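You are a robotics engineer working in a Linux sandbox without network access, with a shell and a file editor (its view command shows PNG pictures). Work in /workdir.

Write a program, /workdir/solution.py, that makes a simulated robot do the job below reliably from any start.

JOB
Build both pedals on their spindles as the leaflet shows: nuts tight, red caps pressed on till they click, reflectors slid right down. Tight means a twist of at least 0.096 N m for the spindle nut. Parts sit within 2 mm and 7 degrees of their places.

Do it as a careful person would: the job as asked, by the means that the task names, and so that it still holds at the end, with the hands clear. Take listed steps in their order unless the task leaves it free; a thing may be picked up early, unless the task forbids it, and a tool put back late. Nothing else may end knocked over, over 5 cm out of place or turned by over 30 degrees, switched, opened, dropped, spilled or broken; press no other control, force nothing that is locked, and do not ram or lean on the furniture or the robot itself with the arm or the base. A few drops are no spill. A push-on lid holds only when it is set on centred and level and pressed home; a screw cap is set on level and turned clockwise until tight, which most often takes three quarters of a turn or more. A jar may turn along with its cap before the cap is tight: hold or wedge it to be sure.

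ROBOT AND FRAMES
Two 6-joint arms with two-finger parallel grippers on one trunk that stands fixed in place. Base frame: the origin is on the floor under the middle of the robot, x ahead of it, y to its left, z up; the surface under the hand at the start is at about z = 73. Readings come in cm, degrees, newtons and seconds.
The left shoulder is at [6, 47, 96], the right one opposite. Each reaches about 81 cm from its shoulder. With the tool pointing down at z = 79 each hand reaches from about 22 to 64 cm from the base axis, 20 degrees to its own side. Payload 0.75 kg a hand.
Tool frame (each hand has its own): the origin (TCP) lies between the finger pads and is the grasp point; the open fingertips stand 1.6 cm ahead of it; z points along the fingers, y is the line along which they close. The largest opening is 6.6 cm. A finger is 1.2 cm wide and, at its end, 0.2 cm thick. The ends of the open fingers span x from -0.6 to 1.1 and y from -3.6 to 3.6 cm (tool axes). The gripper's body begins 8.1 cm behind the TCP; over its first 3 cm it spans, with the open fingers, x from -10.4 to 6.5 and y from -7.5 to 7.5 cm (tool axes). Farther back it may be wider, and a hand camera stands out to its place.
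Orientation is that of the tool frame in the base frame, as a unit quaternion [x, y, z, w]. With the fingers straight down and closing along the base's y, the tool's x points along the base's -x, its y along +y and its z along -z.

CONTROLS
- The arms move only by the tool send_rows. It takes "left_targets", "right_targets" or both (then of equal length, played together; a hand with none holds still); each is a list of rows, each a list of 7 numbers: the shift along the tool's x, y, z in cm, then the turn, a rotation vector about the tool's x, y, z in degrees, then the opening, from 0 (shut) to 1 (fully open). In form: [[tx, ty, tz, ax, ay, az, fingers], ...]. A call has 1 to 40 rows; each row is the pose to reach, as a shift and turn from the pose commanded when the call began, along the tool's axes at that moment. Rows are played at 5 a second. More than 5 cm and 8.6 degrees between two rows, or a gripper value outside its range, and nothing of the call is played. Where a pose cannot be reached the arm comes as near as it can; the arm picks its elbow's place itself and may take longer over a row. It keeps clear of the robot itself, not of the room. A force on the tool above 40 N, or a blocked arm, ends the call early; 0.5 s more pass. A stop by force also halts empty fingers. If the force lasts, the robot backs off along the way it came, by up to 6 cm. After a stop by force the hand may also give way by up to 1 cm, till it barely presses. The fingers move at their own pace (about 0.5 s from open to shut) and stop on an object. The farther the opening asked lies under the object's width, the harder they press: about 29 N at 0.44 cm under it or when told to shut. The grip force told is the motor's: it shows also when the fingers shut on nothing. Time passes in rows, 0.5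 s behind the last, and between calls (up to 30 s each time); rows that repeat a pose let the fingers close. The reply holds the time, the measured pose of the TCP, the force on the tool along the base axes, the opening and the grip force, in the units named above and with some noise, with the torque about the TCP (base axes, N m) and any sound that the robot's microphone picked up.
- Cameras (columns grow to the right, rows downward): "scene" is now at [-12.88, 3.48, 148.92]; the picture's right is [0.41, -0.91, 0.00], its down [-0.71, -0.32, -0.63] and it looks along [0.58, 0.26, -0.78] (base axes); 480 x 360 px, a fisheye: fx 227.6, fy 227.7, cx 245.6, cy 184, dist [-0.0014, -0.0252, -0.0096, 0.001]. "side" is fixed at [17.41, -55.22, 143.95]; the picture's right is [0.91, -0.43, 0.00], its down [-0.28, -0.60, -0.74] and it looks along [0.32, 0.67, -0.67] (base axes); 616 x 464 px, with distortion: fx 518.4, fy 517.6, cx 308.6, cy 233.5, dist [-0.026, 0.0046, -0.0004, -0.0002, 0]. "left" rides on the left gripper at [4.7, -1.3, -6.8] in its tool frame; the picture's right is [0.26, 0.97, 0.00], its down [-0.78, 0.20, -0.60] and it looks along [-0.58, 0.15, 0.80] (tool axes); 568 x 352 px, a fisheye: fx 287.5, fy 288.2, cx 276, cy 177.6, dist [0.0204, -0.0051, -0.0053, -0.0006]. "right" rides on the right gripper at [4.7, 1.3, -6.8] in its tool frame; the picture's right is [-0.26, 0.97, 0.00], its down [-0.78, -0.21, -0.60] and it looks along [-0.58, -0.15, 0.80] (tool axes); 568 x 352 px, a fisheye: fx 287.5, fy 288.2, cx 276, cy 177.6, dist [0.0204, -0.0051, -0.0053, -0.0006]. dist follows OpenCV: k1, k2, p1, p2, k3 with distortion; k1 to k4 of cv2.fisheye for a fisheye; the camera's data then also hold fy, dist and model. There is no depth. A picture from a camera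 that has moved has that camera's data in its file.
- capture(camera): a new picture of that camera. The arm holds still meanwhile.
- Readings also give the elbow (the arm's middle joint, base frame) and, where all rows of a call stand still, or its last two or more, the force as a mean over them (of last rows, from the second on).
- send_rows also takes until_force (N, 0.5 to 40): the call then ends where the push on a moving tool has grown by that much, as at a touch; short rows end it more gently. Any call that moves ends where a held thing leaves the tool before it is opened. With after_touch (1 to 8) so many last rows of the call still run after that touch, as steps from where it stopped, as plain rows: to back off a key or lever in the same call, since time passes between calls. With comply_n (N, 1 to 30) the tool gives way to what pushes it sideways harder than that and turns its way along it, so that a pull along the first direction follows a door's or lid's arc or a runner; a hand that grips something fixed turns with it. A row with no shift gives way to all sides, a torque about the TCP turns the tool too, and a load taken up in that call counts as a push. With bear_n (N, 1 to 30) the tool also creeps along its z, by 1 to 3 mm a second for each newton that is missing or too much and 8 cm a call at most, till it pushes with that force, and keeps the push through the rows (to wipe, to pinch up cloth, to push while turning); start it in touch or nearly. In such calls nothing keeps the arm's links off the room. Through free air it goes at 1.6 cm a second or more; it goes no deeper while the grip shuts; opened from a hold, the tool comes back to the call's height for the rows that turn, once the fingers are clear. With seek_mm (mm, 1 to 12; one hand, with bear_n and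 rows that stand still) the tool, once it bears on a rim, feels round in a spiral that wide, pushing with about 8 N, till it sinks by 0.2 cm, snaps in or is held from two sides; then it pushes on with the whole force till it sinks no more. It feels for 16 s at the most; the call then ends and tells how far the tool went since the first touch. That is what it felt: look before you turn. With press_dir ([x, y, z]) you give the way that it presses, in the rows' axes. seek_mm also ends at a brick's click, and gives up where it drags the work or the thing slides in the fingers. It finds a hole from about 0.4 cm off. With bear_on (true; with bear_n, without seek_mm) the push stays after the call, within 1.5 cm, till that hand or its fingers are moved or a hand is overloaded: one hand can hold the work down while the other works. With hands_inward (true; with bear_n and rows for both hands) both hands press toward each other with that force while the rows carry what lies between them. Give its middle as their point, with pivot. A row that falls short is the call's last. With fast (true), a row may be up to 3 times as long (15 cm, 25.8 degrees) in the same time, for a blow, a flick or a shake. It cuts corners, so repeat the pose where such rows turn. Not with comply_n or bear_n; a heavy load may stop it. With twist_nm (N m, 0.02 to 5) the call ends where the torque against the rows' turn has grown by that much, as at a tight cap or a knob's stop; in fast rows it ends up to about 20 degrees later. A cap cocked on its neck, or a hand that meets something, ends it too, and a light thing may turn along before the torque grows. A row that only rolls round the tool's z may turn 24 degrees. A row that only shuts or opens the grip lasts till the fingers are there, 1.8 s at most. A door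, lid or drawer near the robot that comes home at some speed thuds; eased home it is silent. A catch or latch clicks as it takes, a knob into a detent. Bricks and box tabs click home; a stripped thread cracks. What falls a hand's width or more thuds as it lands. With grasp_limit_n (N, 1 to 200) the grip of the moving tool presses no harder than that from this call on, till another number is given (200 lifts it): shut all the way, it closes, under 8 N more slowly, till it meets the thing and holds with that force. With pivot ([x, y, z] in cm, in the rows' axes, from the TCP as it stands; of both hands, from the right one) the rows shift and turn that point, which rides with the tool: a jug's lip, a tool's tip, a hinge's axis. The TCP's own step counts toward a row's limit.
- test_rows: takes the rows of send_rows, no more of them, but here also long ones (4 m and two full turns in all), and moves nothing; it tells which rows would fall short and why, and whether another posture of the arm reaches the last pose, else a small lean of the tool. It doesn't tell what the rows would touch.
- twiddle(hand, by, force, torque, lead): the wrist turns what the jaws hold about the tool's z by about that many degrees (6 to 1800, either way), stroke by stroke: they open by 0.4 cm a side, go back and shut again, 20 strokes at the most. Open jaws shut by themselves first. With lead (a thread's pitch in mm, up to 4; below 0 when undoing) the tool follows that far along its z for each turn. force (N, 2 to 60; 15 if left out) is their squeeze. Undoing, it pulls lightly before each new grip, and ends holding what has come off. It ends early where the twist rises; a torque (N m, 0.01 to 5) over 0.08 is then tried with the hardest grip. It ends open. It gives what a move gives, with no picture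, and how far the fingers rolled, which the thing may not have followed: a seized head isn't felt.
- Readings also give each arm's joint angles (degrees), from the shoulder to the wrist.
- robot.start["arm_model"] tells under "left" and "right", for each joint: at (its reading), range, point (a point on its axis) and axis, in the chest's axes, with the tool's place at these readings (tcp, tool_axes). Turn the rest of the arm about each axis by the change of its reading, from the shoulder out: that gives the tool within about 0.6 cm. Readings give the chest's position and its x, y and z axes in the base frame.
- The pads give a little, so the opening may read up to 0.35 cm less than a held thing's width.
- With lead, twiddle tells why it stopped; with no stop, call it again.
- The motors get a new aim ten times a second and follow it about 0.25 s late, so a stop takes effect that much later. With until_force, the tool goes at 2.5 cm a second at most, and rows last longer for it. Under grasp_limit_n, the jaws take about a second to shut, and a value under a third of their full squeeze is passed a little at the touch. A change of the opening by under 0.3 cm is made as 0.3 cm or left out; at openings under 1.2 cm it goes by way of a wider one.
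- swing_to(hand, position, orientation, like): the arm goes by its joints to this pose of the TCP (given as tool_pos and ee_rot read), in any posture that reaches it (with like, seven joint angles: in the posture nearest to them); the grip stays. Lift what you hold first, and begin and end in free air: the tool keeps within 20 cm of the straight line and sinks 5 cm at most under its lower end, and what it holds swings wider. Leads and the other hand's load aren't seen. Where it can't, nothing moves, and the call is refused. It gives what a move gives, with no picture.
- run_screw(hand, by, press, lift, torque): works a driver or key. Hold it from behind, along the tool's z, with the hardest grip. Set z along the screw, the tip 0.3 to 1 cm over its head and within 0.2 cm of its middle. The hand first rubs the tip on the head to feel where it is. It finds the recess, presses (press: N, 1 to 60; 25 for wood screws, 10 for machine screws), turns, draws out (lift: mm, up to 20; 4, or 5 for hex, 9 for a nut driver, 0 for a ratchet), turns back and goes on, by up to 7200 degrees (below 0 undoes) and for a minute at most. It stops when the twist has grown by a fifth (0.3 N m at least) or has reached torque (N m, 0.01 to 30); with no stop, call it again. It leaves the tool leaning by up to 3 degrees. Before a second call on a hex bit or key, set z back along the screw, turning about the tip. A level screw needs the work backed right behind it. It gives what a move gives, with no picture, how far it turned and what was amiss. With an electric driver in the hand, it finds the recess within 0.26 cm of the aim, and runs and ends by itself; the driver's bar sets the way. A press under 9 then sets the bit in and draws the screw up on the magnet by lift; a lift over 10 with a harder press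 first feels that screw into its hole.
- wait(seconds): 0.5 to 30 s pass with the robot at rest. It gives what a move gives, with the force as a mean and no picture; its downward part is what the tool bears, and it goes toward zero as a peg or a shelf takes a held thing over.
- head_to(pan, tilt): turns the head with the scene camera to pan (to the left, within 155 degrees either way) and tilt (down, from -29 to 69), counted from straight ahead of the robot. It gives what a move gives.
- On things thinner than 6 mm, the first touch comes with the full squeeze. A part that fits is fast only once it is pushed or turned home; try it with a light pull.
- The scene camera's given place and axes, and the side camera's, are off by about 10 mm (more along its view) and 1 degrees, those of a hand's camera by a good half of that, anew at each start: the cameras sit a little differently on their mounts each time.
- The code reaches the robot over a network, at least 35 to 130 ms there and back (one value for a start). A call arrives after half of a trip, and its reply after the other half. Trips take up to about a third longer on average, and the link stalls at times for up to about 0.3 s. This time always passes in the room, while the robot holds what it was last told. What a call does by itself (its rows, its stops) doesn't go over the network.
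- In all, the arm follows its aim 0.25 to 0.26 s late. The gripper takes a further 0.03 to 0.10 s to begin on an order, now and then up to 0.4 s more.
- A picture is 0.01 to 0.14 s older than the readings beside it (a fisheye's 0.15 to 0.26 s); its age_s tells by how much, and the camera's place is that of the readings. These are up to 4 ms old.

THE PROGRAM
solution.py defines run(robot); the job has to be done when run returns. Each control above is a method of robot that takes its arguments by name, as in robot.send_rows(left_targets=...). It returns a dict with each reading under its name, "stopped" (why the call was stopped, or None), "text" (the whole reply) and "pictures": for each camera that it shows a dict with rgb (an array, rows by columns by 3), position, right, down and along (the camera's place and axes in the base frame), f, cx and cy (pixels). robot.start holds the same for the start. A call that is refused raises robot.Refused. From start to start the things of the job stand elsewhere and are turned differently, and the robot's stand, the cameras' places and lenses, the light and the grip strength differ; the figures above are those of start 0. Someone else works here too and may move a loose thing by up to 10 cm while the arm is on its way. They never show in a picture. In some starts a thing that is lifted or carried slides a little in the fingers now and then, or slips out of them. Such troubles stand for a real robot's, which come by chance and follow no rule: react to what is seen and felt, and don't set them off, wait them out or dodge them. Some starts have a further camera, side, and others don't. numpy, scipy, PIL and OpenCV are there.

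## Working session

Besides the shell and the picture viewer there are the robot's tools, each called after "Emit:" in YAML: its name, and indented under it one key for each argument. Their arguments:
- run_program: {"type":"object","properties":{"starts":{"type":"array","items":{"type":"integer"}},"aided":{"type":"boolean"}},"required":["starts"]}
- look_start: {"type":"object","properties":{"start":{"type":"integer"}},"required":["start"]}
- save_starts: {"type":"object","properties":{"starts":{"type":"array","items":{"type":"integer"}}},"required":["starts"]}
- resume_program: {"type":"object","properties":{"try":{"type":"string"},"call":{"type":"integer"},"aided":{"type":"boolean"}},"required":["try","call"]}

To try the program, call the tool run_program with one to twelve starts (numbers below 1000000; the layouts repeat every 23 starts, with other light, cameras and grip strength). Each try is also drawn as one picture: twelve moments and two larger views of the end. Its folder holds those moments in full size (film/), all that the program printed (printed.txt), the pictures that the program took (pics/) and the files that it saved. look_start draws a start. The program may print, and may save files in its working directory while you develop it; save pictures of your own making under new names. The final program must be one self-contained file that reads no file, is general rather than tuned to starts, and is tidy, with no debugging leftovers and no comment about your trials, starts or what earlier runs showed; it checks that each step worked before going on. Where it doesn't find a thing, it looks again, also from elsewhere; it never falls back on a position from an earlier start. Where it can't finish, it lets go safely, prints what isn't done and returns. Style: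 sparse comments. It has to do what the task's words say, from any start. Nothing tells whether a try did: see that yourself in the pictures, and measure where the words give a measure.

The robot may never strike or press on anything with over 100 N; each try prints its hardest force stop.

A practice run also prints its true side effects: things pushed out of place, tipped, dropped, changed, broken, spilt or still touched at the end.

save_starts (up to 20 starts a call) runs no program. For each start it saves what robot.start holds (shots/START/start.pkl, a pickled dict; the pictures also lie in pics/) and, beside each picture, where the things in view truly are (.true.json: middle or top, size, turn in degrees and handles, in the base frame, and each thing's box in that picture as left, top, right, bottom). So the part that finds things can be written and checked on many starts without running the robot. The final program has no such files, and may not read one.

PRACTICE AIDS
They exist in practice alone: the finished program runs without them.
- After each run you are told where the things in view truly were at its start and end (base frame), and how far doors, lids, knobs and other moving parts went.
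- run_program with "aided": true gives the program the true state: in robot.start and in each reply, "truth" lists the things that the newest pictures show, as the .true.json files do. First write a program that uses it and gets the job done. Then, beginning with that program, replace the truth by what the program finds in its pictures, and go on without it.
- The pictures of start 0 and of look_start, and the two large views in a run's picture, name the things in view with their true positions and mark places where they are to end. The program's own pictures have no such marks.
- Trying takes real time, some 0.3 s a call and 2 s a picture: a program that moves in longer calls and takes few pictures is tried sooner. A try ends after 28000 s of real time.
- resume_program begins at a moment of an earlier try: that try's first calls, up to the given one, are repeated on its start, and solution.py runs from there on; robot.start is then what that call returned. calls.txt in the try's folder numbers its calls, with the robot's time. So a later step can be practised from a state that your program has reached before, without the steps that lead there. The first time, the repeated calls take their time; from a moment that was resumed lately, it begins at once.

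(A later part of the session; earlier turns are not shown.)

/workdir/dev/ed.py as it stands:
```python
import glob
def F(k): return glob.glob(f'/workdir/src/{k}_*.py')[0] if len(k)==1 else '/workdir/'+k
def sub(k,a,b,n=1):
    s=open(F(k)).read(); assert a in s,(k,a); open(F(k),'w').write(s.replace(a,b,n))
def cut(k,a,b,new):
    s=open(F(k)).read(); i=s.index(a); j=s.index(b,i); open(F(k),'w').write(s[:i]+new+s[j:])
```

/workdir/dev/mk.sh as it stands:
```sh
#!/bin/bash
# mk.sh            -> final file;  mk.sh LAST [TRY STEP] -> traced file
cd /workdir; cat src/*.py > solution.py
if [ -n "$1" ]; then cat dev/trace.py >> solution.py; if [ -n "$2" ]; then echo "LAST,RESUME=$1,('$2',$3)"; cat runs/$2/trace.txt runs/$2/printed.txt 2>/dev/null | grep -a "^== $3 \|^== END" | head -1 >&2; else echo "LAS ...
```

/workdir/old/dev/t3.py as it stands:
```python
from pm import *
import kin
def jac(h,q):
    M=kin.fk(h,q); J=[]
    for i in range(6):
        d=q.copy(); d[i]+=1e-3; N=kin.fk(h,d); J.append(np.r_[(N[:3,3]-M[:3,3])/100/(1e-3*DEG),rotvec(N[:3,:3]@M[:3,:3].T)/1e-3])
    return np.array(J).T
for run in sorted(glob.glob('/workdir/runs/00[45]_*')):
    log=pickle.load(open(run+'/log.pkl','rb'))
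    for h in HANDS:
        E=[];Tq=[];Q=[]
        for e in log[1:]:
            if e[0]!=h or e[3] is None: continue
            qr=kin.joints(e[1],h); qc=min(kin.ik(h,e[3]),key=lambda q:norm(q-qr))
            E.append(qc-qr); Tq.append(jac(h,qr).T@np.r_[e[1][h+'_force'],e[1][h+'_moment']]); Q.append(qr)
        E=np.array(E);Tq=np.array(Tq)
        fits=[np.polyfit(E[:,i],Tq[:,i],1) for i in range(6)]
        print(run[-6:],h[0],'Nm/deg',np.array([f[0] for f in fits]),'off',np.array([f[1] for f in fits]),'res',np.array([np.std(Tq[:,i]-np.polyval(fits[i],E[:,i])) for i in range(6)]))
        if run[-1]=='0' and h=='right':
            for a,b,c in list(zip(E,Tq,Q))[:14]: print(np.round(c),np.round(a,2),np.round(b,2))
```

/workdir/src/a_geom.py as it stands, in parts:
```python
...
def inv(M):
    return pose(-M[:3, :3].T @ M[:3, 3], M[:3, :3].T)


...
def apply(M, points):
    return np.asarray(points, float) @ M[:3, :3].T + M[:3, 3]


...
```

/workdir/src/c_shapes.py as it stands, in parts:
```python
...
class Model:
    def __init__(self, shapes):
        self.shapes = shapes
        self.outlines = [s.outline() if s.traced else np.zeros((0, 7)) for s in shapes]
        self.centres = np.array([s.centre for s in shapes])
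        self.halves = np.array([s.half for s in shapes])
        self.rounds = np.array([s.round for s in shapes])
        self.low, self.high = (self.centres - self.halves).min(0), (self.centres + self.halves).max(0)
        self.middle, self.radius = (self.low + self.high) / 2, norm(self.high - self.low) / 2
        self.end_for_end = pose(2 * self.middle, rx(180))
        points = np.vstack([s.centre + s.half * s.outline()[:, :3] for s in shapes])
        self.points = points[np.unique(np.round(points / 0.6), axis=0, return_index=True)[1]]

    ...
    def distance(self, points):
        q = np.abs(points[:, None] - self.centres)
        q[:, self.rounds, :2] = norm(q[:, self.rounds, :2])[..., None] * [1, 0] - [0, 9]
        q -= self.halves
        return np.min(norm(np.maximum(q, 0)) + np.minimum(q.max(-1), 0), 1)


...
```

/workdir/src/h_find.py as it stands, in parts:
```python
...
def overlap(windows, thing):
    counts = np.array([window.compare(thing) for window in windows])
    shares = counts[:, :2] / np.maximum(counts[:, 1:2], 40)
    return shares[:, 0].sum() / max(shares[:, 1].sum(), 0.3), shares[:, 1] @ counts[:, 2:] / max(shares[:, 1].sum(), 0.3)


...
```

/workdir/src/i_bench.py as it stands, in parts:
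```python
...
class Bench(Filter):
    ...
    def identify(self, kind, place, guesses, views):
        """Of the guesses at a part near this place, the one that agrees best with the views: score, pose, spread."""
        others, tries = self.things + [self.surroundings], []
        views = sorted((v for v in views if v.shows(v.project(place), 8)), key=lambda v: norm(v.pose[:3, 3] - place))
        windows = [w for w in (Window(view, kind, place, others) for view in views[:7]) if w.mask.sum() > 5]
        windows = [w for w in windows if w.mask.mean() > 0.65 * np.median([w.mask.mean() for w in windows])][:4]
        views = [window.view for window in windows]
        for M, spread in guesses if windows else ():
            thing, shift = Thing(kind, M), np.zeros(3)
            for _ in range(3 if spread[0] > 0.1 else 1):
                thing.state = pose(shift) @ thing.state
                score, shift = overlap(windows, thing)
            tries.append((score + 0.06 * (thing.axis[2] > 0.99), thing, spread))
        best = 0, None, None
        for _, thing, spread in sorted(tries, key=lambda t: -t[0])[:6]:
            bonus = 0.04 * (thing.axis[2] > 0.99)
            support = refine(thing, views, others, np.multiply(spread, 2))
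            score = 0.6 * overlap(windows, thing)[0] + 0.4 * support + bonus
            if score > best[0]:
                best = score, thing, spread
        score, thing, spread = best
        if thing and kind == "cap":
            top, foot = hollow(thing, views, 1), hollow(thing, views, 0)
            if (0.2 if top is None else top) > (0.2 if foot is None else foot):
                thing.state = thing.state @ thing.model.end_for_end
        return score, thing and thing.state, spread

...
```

```bash
cd /workdir/dev; python - <<'E'
from ed import *
sub('c','np.round(points / 0.6)','np.round(points / 0.45)')
sub('i','''            score = 0.6 * overlap(windows, thing)[0] + 0.4 * support + bonus
''','''            points = apply(thing.pose, thing.model.points)
            sunk = -min(t.model.distance(apply(inv(t.pose), points)).min() for t in (self.board, self.holder))
            score = 0.6 * overlap(windows, thing)[0] + 0.4 * support + bonus - 0.2 * np.clip(sunk - 0.2, 0, 0.5)
''')
E
OMP_NUM_THREADS=1 python t3.py; cat e6.py | head -30
```

```text
052_start33 1497 [(False, array([54.3,  9.4, 75.1]), array([ 0. , -1. ,  0.1]))] [([53.9, 9.6, 74.9], 90)]
052_start33 1504 [(False, array([54.2,  9.1, 74.5]), array([-1., -0.,  0.]))] [([53.9, 9.6, 74.9], 90)]
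052_start33 1520 [(False, array([54.2,  9.5, 75.1]), array([ 0.01, -1.  ,  0.09]))] [([53.9, 9.6, 74.9], 90)]
052_start33 1550 [(False, array([54.3,  9.5, 74.9]), array([-0.01,  1.  ,  0.03]))] [([53.9, 9.3, 74.9], 90)]
052_start33 1564 [(False, array([54.3,  9.1, 75.1]), array([ 0.03, -1.  ,  0.09]))] [([53.9, 9.3, 74.9], 90)]
  plan True
052_start24 1527 [(False, array([49.1, 17.1, 74.9]), array([-0., -1.,  0.]))] [([48.9, 16.7, 74.9], 90)]
052_start24 1534 [(False, array([49.1, 17.1, 74.9]), array([-0.,  1.,  0.]))] [([48.9, 16.7, 74.9], 90)]
052_start24 1570 [(False, array([49.2, 17. , 74.9]), array([0., 1., 0.]))] [([48.9, 16.5, 74.9], 90)]
052_start24 1582 [(False, array([49.2, 16.9, 74.9]), array([-0., -1.,  0.]))] [([48.9, 16.5, 74.9], 90)]
052_start24 1590 [(False, array([49.2, 16.9, 74.9]), array([-0.,  1.,  0.]))] [([48.9, 16.5, 74.9], 90)]
  plan True
052_start44 1131 [(False, array([48.4,  5.2, 75.9]), array([-1., -0.,  0.]))] [([48.4, 5.3, 75.9], 90), ([52.5, 7.9, 74.9], 90)]
052_start44 1142 [(False, array([48.4,  5.2, 75.8]), array([-1., -0.,  0.]))] [([48.4, 5.3, 75.9], 90), ([52.5, 7.9, 74.9], 90)]
052_start44 1149 [(False, array([48.4,  5.2, 75.9]), array([-1., -0.,  0.]))] [([48.4, 5.3, 75.9], 90), ([52.5, 7.9, 74.9], 90)]
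052_start44 1156 [(False, array([48.4,  5.2, 75.9]), array([-1., -0.,  0.]))] [([48.4, 5.3, 75.9], 90), ([52.5, 7.9, 74.9], 90)]
052_start44 1167 [(False, array([48.4,  5.2, 75.9]), array([-1., -0.,  0.]))] [([48.4, 5.3, 75.9], 90), ([52.5, 7.9, 74.9], 90)]
  plan True
from pm import *
def run(s):
    L,st=load41(s); tr=L[0][4]; b=Bench(Stub(st)); y0=np.mean([t['centre'][1] for t in tr if t['name']=='pedal bearing']); O=pose((58.5,y0,74.2))
    M=board_pose(View(L[0][3])); print(s,'board',unstep(inv(O)@M).round(1),end=' ')
    b.board=b.new('board',None,M,(1.5,1.5,.001,.001,.001,2)); b.surroundings=Thing('surroundings',np.eye(4),b.board); b.holder=b.new('holder',b.board,np.eye(4),(.06,.06,.001,.001,.001,.3))
    for k,P in STANDS.items():
        for p in P:
            for sd in(1,-1): b.new(k,b.board,pose(np.multiply(p,[1,sd,1]),rz(90)),(.03,.03,.02,.3,.3,1))
    for k in('body','cap','nut')*2: b.lose(b.new(k,None,np.eye(4),np.zeros(6)))
    views=[]
    for a in b.arms:
        n=a.name; E=[e for e in L if e[0]==n]; a.camera.state,C,sup=fit_mount([(View(e[3]),e[2][n+'_width']) for e in (E[1],E[0])],a.lens); b.cover[a.camera.slot,a.camera.slot]=C+np.diag([1e-3]*3+[0]*3)
        for e in [E[3],E[2],E[1]]+E[4:7]:
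            def snap(arm): a.read(e[2]); v=View(e[3],a.camera); a.q=a.ik(v.told@inv(a.lens),a.q); return v
            b.snap=snap; v=b.look(a); views.append(v)
            if v.support.get(b.board,0)<.6: print('LOW',v.support)
        a.pose=pose((30,32*a.side,100),aim(0,0,True))
    t0=time.time(); b.recover(views); print('%.1fs'%(time.time()-t0),'lost',[t.kind for t in b.lost]); W=O@inv(b.board.pose)
    for t in b.things[8:]:
        c=apply(W@t.pose,(0,0,HT[t.kind]/2)); T=min((x for x in tr if KIND.get(x['name'])==t.kind),key=lambda x:norm(x['centre']-c)); tilt=angle(t.axis,EZ)
        d=c-T['centre']; yaw=wrap(heading((W@t.pose)[:,0])-T['yaw'],180) if t.kind=='body' else heading(t.axis) if 3<tilt<177 else 0
        if norm(d)>.17 or abs(tilt-T['tilt'])>2 or abs(yaw)>2: print('    ',t.kind,d.round(2),'tilt',round(tilt),T['tilt'],'yaw',round(yaw))
    return b,views,tr,W
if __name__=='__main__':
  for s in sys.argv[1:] or S41: run(int(s))
```

```bash
cd /workdir; cat src/b_view.py src/c_shapes.py | head -330; (cd dev; OMP_NUM_THREADS=1 timeout 500 python e6.py > /tmp/e6.txt 2>&1 &) 
```

```text
GAMMA = 2.2


class View:
    """One picture, with the lens model and the camera's pose."""

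    def __init__(self, picture, camera=None):
        self.rgb, self.camera = picture["rgb"].astype(np.float32), camera
        self.f = np.array([picture["f"], picture.get("fy", picture["f"])])
        self.c = np.array([picture["cx"], picture["cy"]])
        self.k = np.asarray(picture.get("dist", np.zeros(4)))[:4]
        self.size = np.array(self.rgb.shape[1::-1])
        axes = np.array([picture["right"], picture["down"], picture["along"]]).T
        self.told = pose(picture["position"], Rotation.from_matrix(axes).as_matrix())
        self.pose = self.on_board = self.told
        self.light = (self.rgb / 255) ** GAMMA
        self.tone = tone(cv2.GaussianBlur(self.rgb, (0, 0), 0.8))
        self.hidden, self.tint, self.support = np.zeros(self.rgb.shape[:2], bool), np.zeros(3), {}

    def _bend(self, t):
        t2 = t * t
        return 1 + t2 * (self.k[0] + t2 * (self.k[1] + t2 * (self.k[2] + t2 * self.k[3])))

    def pixels(self, X):
        r = np.maximum(np.hypot(X[..., 0], X[..., 1]), 1e-9)
        t = np.arctan2(r, X[..., 2])
        return X[..., :2] * (t * self._bend(np.minimum(t, 1.3)) / r)[..., None] * self.f + self.c

    def rays(self, uv):
        x = (np.asarray(uv, float) - self.c) / self.f
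        bent = np.maximum(norm(x), 1e-9)
        t = bent
        for _ in range(4):
            t = bent / self._bend(np.minimum(t, 1.3))
        return np.concatenate([x * (np.sin(t) / bent)[..., None], np.cos(t)[..., None]], -1)

    def project(self, points):
        return self.pixels(apply(inv(self.pose), points))

    def at_height(self, uv, z):
        d = self.rays(uv) @ self.pose[:3, :3].T
        return self.pose[:3, 3] + d * ((z - self.pose[2, 3]) / np.minimum(d[..., 2], -1e-3))[..., None]

    def shows(self, uv, margin=4):
        inside = np.all((uv >= margin) & (uv <= self.size - 1 - margin), -1)
        inside &= norm((uv - self.c) / self.f) < 1.04
        ij = np.clip(np.round(uv), 0, self.size - 1).astype(int)
        return inside & ~self.hidden[ij[..., 1], ij[..., 0]]

    def normals(self, X, tangent):
        """Pixels of edge points, the edge's normal there, and the pixels per cm along it."""
        uv = self.pixels(X)
        along = (self.pixels(X + 0.01 * tangent) - uv) / 0.01
        return uv, unit(along)[:, ::-1] * [-1, 1], norm(along)

    def slopes(self, X, normal):
        """How far an edge moves along its normal for each cm that its point moves."""
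        uv = self.pixels(X)
        return np.stack([np.sum((self.pixels(X + 0.001 * e) - uv) * normal, 1) for e in np.eye(3)], 1) / 0.001

    def profiles(self, image, uv, normal, offsets):
        line = uv[:, None] + offsets[..., None] * normal[:, None]
        side = normal[:, None, ::-1] * [1, -1]
        taps = [(line + s * side).astype(np.float32) for s in (-1.3, 0, 1.3)]
        return sum(cv2.remap(image, t, None, cv2.INTER_LINEAR, borderMode=cv2.BORDER_REPLICATE) for t in taps) / 3

    def edges(self, uv, normal, change, span):
        """Searches along each normal for the expected change of tone: offsets, and which were found."""
        offsets = np.arange(-span - 2, span + 3, dtype=float)
        size = norm(change)
        level = np.einsum("nkc,nc->nk", self.profiles(self.tone, uv, normal, offsets[None]), unit(change))
        rise = (level[:, 4:] - level[:, :-4]) / size[:, None]
        offsets = offsets[2:-2]
        peak = np.zeros(rise.shape, bool)
        peak[:, 1:-1] = (rise[:, 1:-1] >= rise[:, :-2]) & (rise[:, 1:-1] > rise[:, 2:])
        peak &= self.shows(uv[:, None] + offsets[:, None] * normal[:, None], 2)
        score = np.where(peak, np.minimum(rise, 0.6 + 0.1 * rise) * (1 - 0.5 * (offsets / span) ** 2), 0)
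        best = score.argmax(1)
        found = score.max(1) > 0.14
        at = offsets[best]
        taps = np.arange(-2.5, 2.6, 0.5)
        for _ in range(3):
            rgb = self.profiles(self.light, uv, normal, at[:, None] + taps)
            rise = np.einsum("nkc,nc->nk", np.diff(rgb, axis=1), unit(rgb[:, -2:].sum(1) - rgb[:, :2].sum(1)))
            weight = np.maximum(rise, 0) * np.hanning(len(taps) + 3)[2:-2] + 1e-9
            at = at + np.clip(1.5 * (weight @ (taps[1:] - 0.25)) / weight.sum(1), -1, 1)
        return at, found & (np.abs(at - offsets[best]) < 2.2)

    def blue_band(self, uv, normal, half, span):
        """Searches along each normal for the middle of a blue band: offsets, and which were found."""
        def blueness(offsets):
            return np.clip(self.profiles(self.tone, uv, normal, offsets) @ [-1 / 1.5, -1, 0], 0, 0.35)

        offsets, taps = np.arange(-span, span + 0.1, 0.5), np.linspace(-1, 1, 15) * (half + 2)
        level = ndimage.gaussian_filter1d(blueness(offsets[None]), half, 1)
        at = offsets[np.argmax(level * (1 - 0.5 * (offsets / span) ** 2), 1)]
        for _ in range(4):
            level = blueness(at[:, None] + taps)
            weight = np.maximum(level - 0.4 * level.max(1)[:, None], 0) + 1e-9
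            at = at + weight @ taps / weight.sum(1)
        return at, (level[:, 7] > 0.1) & (np.abs(at) < span + 1)


def tone(rgb):
    """Two colour ratios and the brightness, on a log scale: light and shade change them little."""
    r, g, b = np.moveaxis(np.log(np.asarray(rgb, np.float32) + 14), -1, 0)
    return np.stack([1.5 * (r - g), g - b, 0.5 * g], -1)


def robust(residual, scale):
    return 1 / (1 + (residual / scale) ** 2) ** 2


COLOURS = {
    "table": (178, 175, 152), "wood": (222, 175, 112), "green": (104, 123, 101), "paper": (238, 230, 212),
    "peg": (135, 95, 52), "black": (46, 41, 35), "steel": (140, 133, 122), "blue": (72, 92, 150),
    "brass": (190, 138, 42), "red": (165, 42, 32), "amber": (205, 100, 16), "slate": (48, 52, 40),
    "rim": (130, 95, 50), "shine": (115, 108, 98), "bore": (90, 62, 28), "none": (0, 0, 0),
}
STUFF = {name: i for i, name in enumerate(COLOURS)}
TONES = tone(list(COLOURS.values()))
GLARING = tone(list({**COLOURS, "brass": (252, 248, 225)}.values()))


class Shape:
    """A box or an upright cylinder. Its ends may look different, also in rings: (radius, stuff)."""

    def __init__(self, centre, half, is_round, stuff, top=None, rings=(), lines=None):
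        self.centre, self.half, self.round = np.array(centre, float), np.array(half, float), is_round
        self.stuff, self.top, self.rings = STUFF[stuff], STUFF[top or stuff], rings
        self.traced, self.lines = self.top != STUFF["none"], lines or [r for r, _ in rings]

    def outline(self):
        """Points on the edges in units of the half sizes, their tangents and their spacing."""
        parts = []
        if self.round:
            for r, z in itertools.product([1] + [r / self.half[0] for r in self.lines], (1, -1)):
                n = int(12 + 50 * r * self.half[0])
                a = np.arange(n) * 2 * np.pi / n
                parts.append(np.c_[r * np.cos(a), r * np.sin(a), np.full(n, z), -np.sin(a), np.cos(a), 0 * a,
                                   np.full(n, 2 * np.pi * r * self.half[0] / n)])
            return np.vstack(parts)
        for axis, s1, s2 in itertools.product(range(3), (-1, 1), (-1, 1)):
            n = int(min(2 * self.half[axis] / 0.12, 12 + 2 * self.half[axis] / 0.5)) + 1
            row = np.zeros((n, 7))
            row[:, axis] = (np.arange(n) + 0.5) / n * 2 - 1
            row[:, (axis + 1) % 3], row[:, (axis + 2) % 3] = s1, s2
            row[:, 3 + axis], row[:, 6] = 1, 2 * self.half[axis] / n
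            parts.append(row)
        return np.vstack(parts)

    def flanks(self, eye):
        """The two lines along which a cylinder's side is seen edge-on."""
        d = eye[:2] - self.centre[:2]
        if not self.round or norm(d) <= self.half[0] * 1.05:
            return np.zeros((0, 7))
        n = int(2 * self.half[2] / 0.12) + 1
        a = np.repeat(heading(d) * DEG + np.arccos(self.half[0] / norm(d)) * np.array([-1, 1]), n)
        z = np.tile((np.arange(n) + 0.5) / n * 2 - 1, 2)
        return np.c_[np.cos(a), np.sin(a), z, 0 * a, 0 * a, 1 + 0 * a, 0 * a + 2 * self.half[2] / n]

    def hit(self, eye, rays):
        """Distance along each ray to this shape (inf for a miss) and the stuff met there."""
        o = eye - self.centre
        t1, t2 = (-self.half - o)[:, None] / rays, (self.half - o)[:, None] / rays
        near, far = np.minimum(t1, t2), np.maximum(t1, t2)
        if self.round:
            a = rays[0] ** 2 + rays[1] ** 2
            b = (o[:2] @ rays[:2]) / a
            root = b * b - (o[:2] @ o[:2] - self.half[0] ** 2) / a
            width = np.where(root > 0, np.sqrt(np.abs(root)), -np.inf)
            near[:2], far[:2] = -b - width, -b + width
        t = near.max(0)
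        stuff = np.full(len(t), self.stuff)
        if abs(o[2]) > self.half[2]:
            on_top = near[2] == t
            stuff[on_top] = self.top
            for r, name in self.rings:
                stuff[on_top & (np.hypot(*(o[:2, None] + near[2] * rays[:2])) < r)] = STUFF[name]
        return np.where((t < far.min(0)) & (t > 0), t, np.inf), stuff


def box(xs, ys, zs, stuff, **looks):
    spans = np.array([xs, ys, zs], float)
    return Shape(spans.mean(1), np.abs(spans[:, 1] - spans[:, 0]) / 2, False, stuff, **looks)


def cylinder(x, y, radius, zs, stuff, **looks):
    return Shape((x, y, np.mean(zs)), (radius, radius, (zs[1] - zs[0]) / 2), True, stuff, **looks)


class Model:
    def __init__(self, shapes):
        self.shapes = shapes
        self.outlines = [s.outline() if s.traced else np.zeros((0, 7)) for s in shapes]
        self.centres = np.array([s.centre for s in shapes])
        self.halves = np.array([s.half for s in shapes])
        self.rounds = np.array([s.round for s in shapes])
        self.low, self.high = (self.centres - self.halves).min(0), (self.centres + self.halves).max(0)
        self.middle, self.radius = (self.low + self.high) / 2, norm(self.high - self.low) / 2
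        self.end_for_end = pose(2 * self.middle, rx(180))
        points = np.vstack([s.centre + s.half * s.outline()[:, :3] for s in shapes])
        self.points = points[np.unique(np.round(points / 0.45), axis=0, return_index=True)[1]]

    def edge_points(self, eye):
        rows = [np.vstack([o, s.flanks(eye)]) if s.traced else o for s, o in zip(self.shapes, self.outlines)]
        owner = np.repeat(np.arange(len(rows)), [len(r) for r in rows])
        rows = np.vstack(rows)
        return self.centres[owner] + rows[:, :3] * self.halves[owner], rows[:, 3:6], rows[:, 6]

    def distance(self, points):
        q = np.abs(points[:, None] - self.centres)
        q[:, self.rounds, :2] = norm(q[:, self.rounds, :2])[..., None] * [1, 0] - [0, 9]
        q -= self.halves
        return np.min(norm(np.maximum(q, 0)) + np.minimum(q.max(-1), 0), 1)


class Thing:
    """Something with a pose, given in the frame of the thing or arm that it rides on."""

    def __init__(self, kind, state, parent=None):
        self.kind, self.model, self.state, self.parent = kind, MODELS.get(kind), state, parent
        self.slot = None

    @property
    def pose(self):
        return self.parent.pose @ self.state if self.parent else self.state

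    @property
    def at(self):
        return self.pose[:3, 3]

    @property
    def axis(self):
        return self.pose[:3, 2]

    @property
    def middle(self):
        return apply(self.pose, self.model.middle)

    def correct(self, state, change):
        self.state = state @ step(change)

    def slopes(self):
        return np.eye(6)


def cast(things, eye, rays):
    """Distance to the first thing on each ray, its stuff and its index; the table lies behind all."""
    depth, stuff, which = np.full(len(rays), 300.0), np.zeros(len(rays), int), np.full(len(rays), -1)
    for i, thing in enumerate(things):
        M, model = thing.pose, thing.model
        o, d = (eye - M[:3, 3]) @ M[:3, :3], M[:3, :3].T @ rays.T + 1e-12
        to = model.centres - o
        close = (to @ d) ** 2 > (np.sum(to * to, 1) - np.sum(model.halves ** 2, 1))[:, None]
        for k in np.flatnonzero(close.any(1)):
            rows = np.flatnonzero(close[k])
            t, s = model.shapes[k].hit(o, d[:, rows])
            first = t < depth[rows]
            rows = rows[first]
            depth[rows], stuff[rows], which[rows] = t[first], s[first], i
    return depth, stuff, which


class Match:
    """The edge points of a thing that part two stuffs in a view, and where the view shows them."""

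    def __init__(self, view, thing, things):
        self.view, self.thing = view, thing
        eye, M = view.pose[:3, 3], inv(view.pose) @ thing.pose
        points, tangents, spacing = thing.model.edge_points(apply(inv(thing.pose), eye))
        X = apply(M, points)
        uv, normal, scale = view.normals(X, tangents @ M[:3, :3].T)
        gap = 1.5 + min(thing.model.radius, 10) / 2.5
        count = np.floor(np.cumsum(np.minimum(spacing * scale / gap, 1)))
        keep = np.flatnonzero((np.diff(count, prepend=0) > 0) & view.shows(uv) & (scale * norm(X) > 60))
        probes = uv[keep] + np.array([-2.2, -0.15, 0.15, 2.2])[:, None, None] * normal[keep]
        depth, stuff, _ = cast(things, eye, view.rays(probes.reshape(-1, 2)) @ view.pose[:3, :3].T)
        depth, stuff, far = depth.reshape(4, -1), stuff.reshape(4, -1), norm(X[keep])
        if thing.kind == "bearing":
            good = np.all(stuff[1:3] == STUFF["blue"], 0) & view.shows(probes).all(0)
        else:
            good = (stuff[0] == stuff[1]) & (stuff[1] != stuff[2]) & (stuff[2] == stuff[3])
            good &= np.all((stuff != STUFF["none"]) & (stuff != STUFF["shine"]), 0)
        good &= np.abs(depth[1:3].min(0) - far) < 0.1 + 0.012 * far
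        self.points, self.tangents = points[keep[good]], tangents[keep[good]]
        self.slack = 1 + 0.022 * view.f[0] / far[good]
        looks = (TONES, GLARING) if thing.kind == "nut" else (TONES,)
        self.changes = [(tones[stuff[2]] - tones[stuff[1]])[good] for tones in looks]

    def search(self, span):
        """Finds how far each edge lies off, and how that changes with the thing's pose."""
        M = inv(self.view.pose) @ self.thing.pose
        X = apply(M, self.points)
        uv, normal, _ = self.view.normals(X, self.tangents @ M[:3, :3].T)
        if self.thing.kind == "bearing":
            offset, self.found = self.view.blue_band(uv, normal, 0.125 * self.view.f[0] / norm(X).mean(), span)
        else:
            offset, self.found = max((self.view.edges(uv, normal, change, span) for change in self.changes),
                                     key=lambda edges: edges[1].sum())
        g = self.view.slopes(X[self.found], normal[self.found]) @ M[:3, :3]
        self.misses, self.slopes = offset[self.found], np.c_[g, np.cross(self.points[self.found], g) * DEG]

    def support(self):
        return np.sum(np.abs(self.misses) < self.slack[self.found]) / len(self.points)


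def solve(J, misses, weights, cover, offset, span):
    """Robust least squares: the new offset from the prior's middle, and the information gained."""
    x = offset
    for scale in np.geomspace(2 * span, max(1.2, span / 3), 5):
        weighted = J.T * (weights * robust(misses - J @ (x - offset), scale) / max(0.7, span / 6) ** 2)
        information = weighted @ J
        x = np.linalg.solve(np.eye(len(x)) + cover @ information, cover @ (weighted @ misses + information @ offset))
    return x, information
```

```bash
cd /workdir; cat src/d_fingers.py src/g_filter.py; sed -n 1,45p src/h_find.py; dev/mk.sh; awk 'length>120{print FILENAME":"FNR": "length}' src/*.py
```

```text
# Outline of the +y finger with shut jaws, in tool axes: back of the finger, its tip and its far edge.
FINGER_EDGES = np.array([[[0.824, 0.243, 1.543], [1.565, 1.892, -2.2]],
                         [[0.63, 0.0, 1.6], [-0.02, 0.0, 1.6]],
                         [[-0.234, 0.01, 1.4], [-2.226, 0.569, -4.014]]])
FINGER_INWARD = np.array([[0.1, -0.3, -0.5], [0, 0.1, -0.5], [0.3, 0.3, 0]])
FINGER_LUMPS = [np.array(lump) for lump in (
    [[0.83, 0, 1.6], [0.83, 0.22, 1.6], [-0.17, 0, 1.6], [-0.17, 0.22, 1.6], [1.83, 0.5, -3.6], [1.83, 2.5, -3.6],
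     [-3.2, 0.85, -6.7], [-3.2, 3.0, -6.7]],
    [[x, y, z] for x, z in ((1.8, -3.5), (2.45, -4.3), (2.5, -5.0), (1.8, -6.6), (-3.2, -6.6)) for y in (0.6, 3.1)])]
FINGERTIP = np.array([0.33, 0, 1.6])


def finger_mask(view, mount, width):
    mask = np.zeros(view.hidden.shape, np.uint8)
    share = np.linspace(0, 1, 7)[:, None, None, None]
    for side, lump in itertools.product((1, -1), FINGER_LUMPS):
        corners = apply(inv(mount), (lump + [0, width / 2, 0]) * [1, side, 1])
        uv = view.pixels(corners[:, None] * share + corners[None] * (1 - share)).reshape(-1, 2)
        cv2.fillConvexPoly(mask, cv2.convexHull(np.round(uv).astype(np.int32)), 1)
    return cv2.dilate(mask, np.ones((5, 5), np.uint8)) > 0


def finger_edges(view, mount, width):
    rows = []
    for side in (1, -1):
        for (a, b), inward, n in zip(FINGER_EDGES, FINGER_INWARD, (24, 6, 30)):
            if n == 24 or side * mount[1, 3] < width / 2 - 0.1:
                points = a + (b - a) * np.linspace(0.03, 1, n)[:, None] + [0, width / 2, 0]
                rows.append(np.stack([points, np.tile(unit(b - a), (n, 1)), np.tile(inward, (n, 1))], 1) * [1, side, 1])
    rows, M = np.vstack(rows), inv(mount)
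    X = apply(M, rows[:, 0])
    uv, normal, _ = view.normals(X, rows[:, 1] @ M[:3, :3].T)
    inward = view.pixels(apply(M, rows[:, 0] + 0.1 * rows[:, 2])) - uv
    return X, uv, normal * np.sign(np.sum(inward * normal, 1))[:, None]


def fit_mount(shots, told):
    """The camera's true place on the tool, from the fingers' outlines in (view, width) pairs."""
    def contrast(mount):
        _, uv, normal = finger_edges(shots[0][0], mount, shots[0][1])
        across = (uv[:, None] + normal[:, None] * np.array([[-4], [4]])).astype(np.float32)
        level = cv2.remap(light, across, None, cv2.INTER_LINEAR, borderMode=cv2.BORDER_REPLICATE)
        return np.minimum(level[:, 0] - level[:, 1], 0.5).sum()

    light = cv2.GaussianBlur(shots[0][0].tone[..., 2], (0, 0), 3)
    grid = itertools.product(np.arange(-1.4, 1.5, 0.2), np.arange(-1.2, 1.3, 0.2), np.arange(-2.1, 2.2, 0.3))
    mount = max((pose(shift) @ told for shift in grid), key=contrast)
    cover = np.diag(np.array([0.8, 0.8, 0.8, 0.6, 0.6, 0.6]) ** 2)
    for span in (14, 10, 8, 6, 4, 4, 3, 3):
        slopes, misses = [], []
        for view, width in shots:
            X, uv, normal = finger_edges(view, mount, width)
            offset, found = view.edges(uv, normal, np.tile([0, 0, -0.6], (len(uv), 1)), span)
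            g = view.slopes(X[found], normal[found])
            slopes.append(-np.c_[g, np.cross(X[found], g) * DEG])
            misses.append(offset[found])
        misses = np.concatenate(misses)
        x, information = solve(np.vstack(slopes), misses, 0.12, cover, unstep(inv(told) @ mount), span)
        mount = told @ step(x)
    return mount, np.linalg.inv(np.linalg.inv(cover) + information), np.mean(np.abs(misses) < 0.8)


class Filter:
    """One Kalman filter over the arms' errors, the cameras' mounts and the poses of all things."""

    def __init__(self):
        self.nodes, self.cover = [], np.zeros((0, 0))

    def add(self, node, spread):
        node.slot = slice(len(self.cover), len(self.cover) + len(spread))
        self.nodes.append(node)
        self.cover = linalg.block_diag(self.cover, np.diag(np.square(spread)))
        return node

    def slopes(self, node):
        """How the node's pose changes, in its own axes, with the whole state."""
        J = np.zeros((6, len(self.cover)))
        if node:
            J[:, node.slot] = node.slopes()
        return J + carried(node.state) @ self.slopes(node.parent) if node and node.parent else J

    def replace(self, thing, rows):
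        F = np.eye(len(self.cover))
        F[thing.slot] = rows
        self.cover = F @ self.cover @ F.T

    def hand_over(self, thing, parent):
        """The thing stays where it is, but rides on another parent from now on."""
        rows = self.slopes(thing)
        thing.state, thing.parent = inv(parent.pose) @ thing.pose if parent else thing.pose, parent
        self.replace(thing, rows - carried(thing.state) @ self.slopes(parent))

    def place(self, thing, parent, state, spread):
        """Forgets where the thing was and puts it at a new pose on this parent."""
        thing.state, thing.parent = state, parent
        self.replace(thing, 0)
        self.loosen(thing, spread)

    def loosen(self, thing, spread, frame=None):
        """Adds doubt along and about the axes of a frame, by default the base's axes at the thing."""
        A = carried(inv(pose(thing.at) if frame is None else frame) @ thing.pose)
        self.cover[thing.slot, thing.slot] += A @ np.diag(np.square(spread)) @ A.T

    def fade(self, arm):
        """What was learnt about the error at the tool fades as the arm moves on."""
        keep, spread = np.ones(len(self.cover)), np.zeros(len(self.cover))
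        keep[arm.slot][12:], spread[arm.slot] = 0.97 * np.exp(-norm(arm.q - arm.seen_at) / 60), ARM_SPREAD
        self.cover = self.cover * np.outer(keep, keep) + np.diag((1 - keep ** 2) * spread ** 2)
        arm.correct(arm.state * keep[arm.slot], 0)
        arm.seen_at = arm.q

    def move(self, states, x):
        for node, state in zip(self.nodes, states):
            node.correct(state, x[node.slot])

    def in_view(self, view, things):
        """For each thing, how its pose in the camera changes with the whole state."""
        camera = self.slopes(view.camera)
        return [self.slopes(thing) - carried(inv(view.pose) @ thing.pose) @ camera for thing in things]

    def doubt(self, match, rows):
        """By how many pixels the edges of a match may be off."""
        match.search(2)
        points = match.points[::max(len(match.points) // 8, 1)]
        M = inv(match.view.pose) @ match.thing.pose
        steps = np.array([carried(pose(p))[:3] for p in points])
        spread = np.sqrt(np.einsum("nij,jk,nik->n", steps, rows @ self.cover @ rows.T, steps))
        return np.mean(spread / norm(apply(M, points))) * match.view.f[0] * 0.7

    def fit(self, view, things, scene, start=None):
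        """Fits the state to the edges of these things. Returns the matches; only good ones count."""
        states = [node.state for node in self.nodes]
        x = np.zeros(len(self.cover)) if start is None else start
        matches, spans, moved = [], None, np.inf
        for turn in itertools.count():
            self.move(states, x) if x.any() else None
            view.pose = view.camera.pose
            if moved > 2.5:
                matches = [m for m in (Match(view, thing, scene) for thing in things) if len(m.points) >= 6]
                rows, moved = self.in_view(view, [m.thing for m in matches]), 0
            if not matches:
                x = 0 * x
                break
            if spans is None:
                doubt = np.average([self.doubt(*pair) for pair in zip(matches, rows)],
                                   weights=[len(m.points) for m in matches])
                spans = [span for span in (45, 30, 20, 13, 8, 5) if span < 3.5 * doubt] + [4, 3, 3]
            last = turn == len(spans) - 1
            for m in matches:
                m.search(spans[turn])
            used = [(m, A) for m, A in zip(matches, rows) if not last or m.support() > GOOD]
            J = np.vstack([m.slopes @ A for m, A in used] + [np.zeros((0, len(x)))])
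            misses = np.concatenate([m.misses for m, _ in used] + [[]])
            weights = np.concatenate([np.full(len(m.misses), min(1, (10 + 0.06 * len(m.points)) / len(m.points)))
                                      for m, _ in used] + [[]])
            before = x
            x, information = solve(J, misses, weights, self.cover, x, spans[turn])
            if last:
                self.cover = np.linalg.solve(np.eye(len(x)) + self.cover @ information, self.cover)
                self.cover = (self.cover + self.cover.T) / 2
                break
            moved += np.abs(J @ (x - before)).max(initial=0)
        self.move(states, x)
        view.pose = view.camera.pose
        return matches


GOOD = 0.42


def coloured(view, kind):
    """The pixels that have the colour of this kind of thing."""
    red, yellow, light = np.moveaxis(view.tone - view.tint, -1, 0)
    if kind == "cap":
        return red - yellow > 0.5
    if kind == "reflector":
        return (red > 0.75) & (yellow > 0.65)
    if kind == "nut":
        return ndimage.binary_fill_holes((yellow - 0.9 * red > 0.19) & (yellow > 0.42) & (red < 0.72))
    if kind == "bearing":
        return (yellow < 0.03) & (red < 0.1)
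    if kind == "holder":
        return (red < -0.1) & (yellow > 0.05)
    if kind == "board":
        return (red > 0.17) & (red < 0.75) & (yellow > 0.27)
    return (light < 2.28) & (red > -0.02) & (red < 0.36) & (yellow < 0.29)


def seen_through(view, uv, things):
    return cast(things, view.pose[:3, 3], view.rays(uv) @ view.pose[:3, :3].T)


def grid(xs, ys):
    return np.stack(np.meshgrid(xs, ys, indexing="ij"), -1).reshape(-1, 2)


def board_pose(view):
    """The board's pose from its outline in a wide view, or None."""
    xs, ys = np.arange(25, 90, 0.4), np.arange(-60, 60, 0.4)
    xy = grid(xs, ys)
    uv = view.project(np.c_[xy, np.full(len(xy), TABLE + 1.2)])
    ij = np.clip(np.round(uv), 0, view.size - 1).astype(int)
    wood = (coloured(view, "board")[ij[:, 1], ij[:, 0]] & view.shows(uv)).reshape(len(xs), -1)
    labels, count = ndimage.label(ndimage.binary_opening(wood, iterations=3))
    if count:
        points = xy[labels.ravel() == 1 + np.argmax(np.bincount(labels.ravel())[1:])]
        corners = cv2.boxPoints(cv2.minAreaRect(points.astype(np.float32)))
        short, long = sorted(np.diff(corners[:3], axis=0), key=norm)
        if abs(norm(short) - 2 * BOARD.half[0]) < 5 and abs(norm(long) - 2 * BOARD.half[1]) < 5:
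            R = rz(wrap(heading(long) + 90, 180))
            return pose(np.r_[corners.mean(0), TABLE + 0.6] - R @ BOARD.centre, R)


def resting_turns(kind, uneven):
    """The ways in which a part may lie, the upright ones first."""
src/f_arm.py:94: 125
src/f_arm.py:182: 121
src/f_arm.py:185: 129
src/h_find.py:85: 121
src/j_plan.py:163: 127
src/j_plan.py:202: 121
src/k_hands.py:2: 121
src/l_job.py:134: 124
```

```bash
cd /workdir; cat /tmp/e6.txt | tail -50; ls src; wc -l src/* solution.py; cat dev/mk.sh
```

```text
a_geom.py
b_view.py
c_shapes.py
d_fingers.py
e_parts.py
f_arm.py
g_filter.py
h_find.py
i_bench.py
j_plan.py
k_hands.py
l_job.py
   128 src/a_geom.py
   113 src/b_view.py
   204 src/c_shapes.py
    62 src/d_fingers.py
    57 src/e_parts.py
   199 src/f_arm.py
   108 src/g_filter.py
   120 src/h_find.py
   276 src/i_bench.py
   223 src/j_plan.py
   229 src/k_hands.py
   398 src/l_job.py
  2117 solution.py
  4234 total
#!/bin/bash
# mk.sh            -> final file;  mk.sh LAST [TRY STEP] -> traced file
cd /workdir; cat src/*.py > solution.py
if [ -n "$1" ]; then cat dev/trace.py >> solution.py; if [ -n "$2" ]; then echo "LAST,RESUME=$1,('$2',$3)"; cat runs/$2/trace.txt runs/$2/printed.txt 2>/dev/null | grep -a "^== $3 \|^== END" | head -1 >&2; else echo "LAST,RESUME=$1,None"; fi >> solution.py; fi
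```

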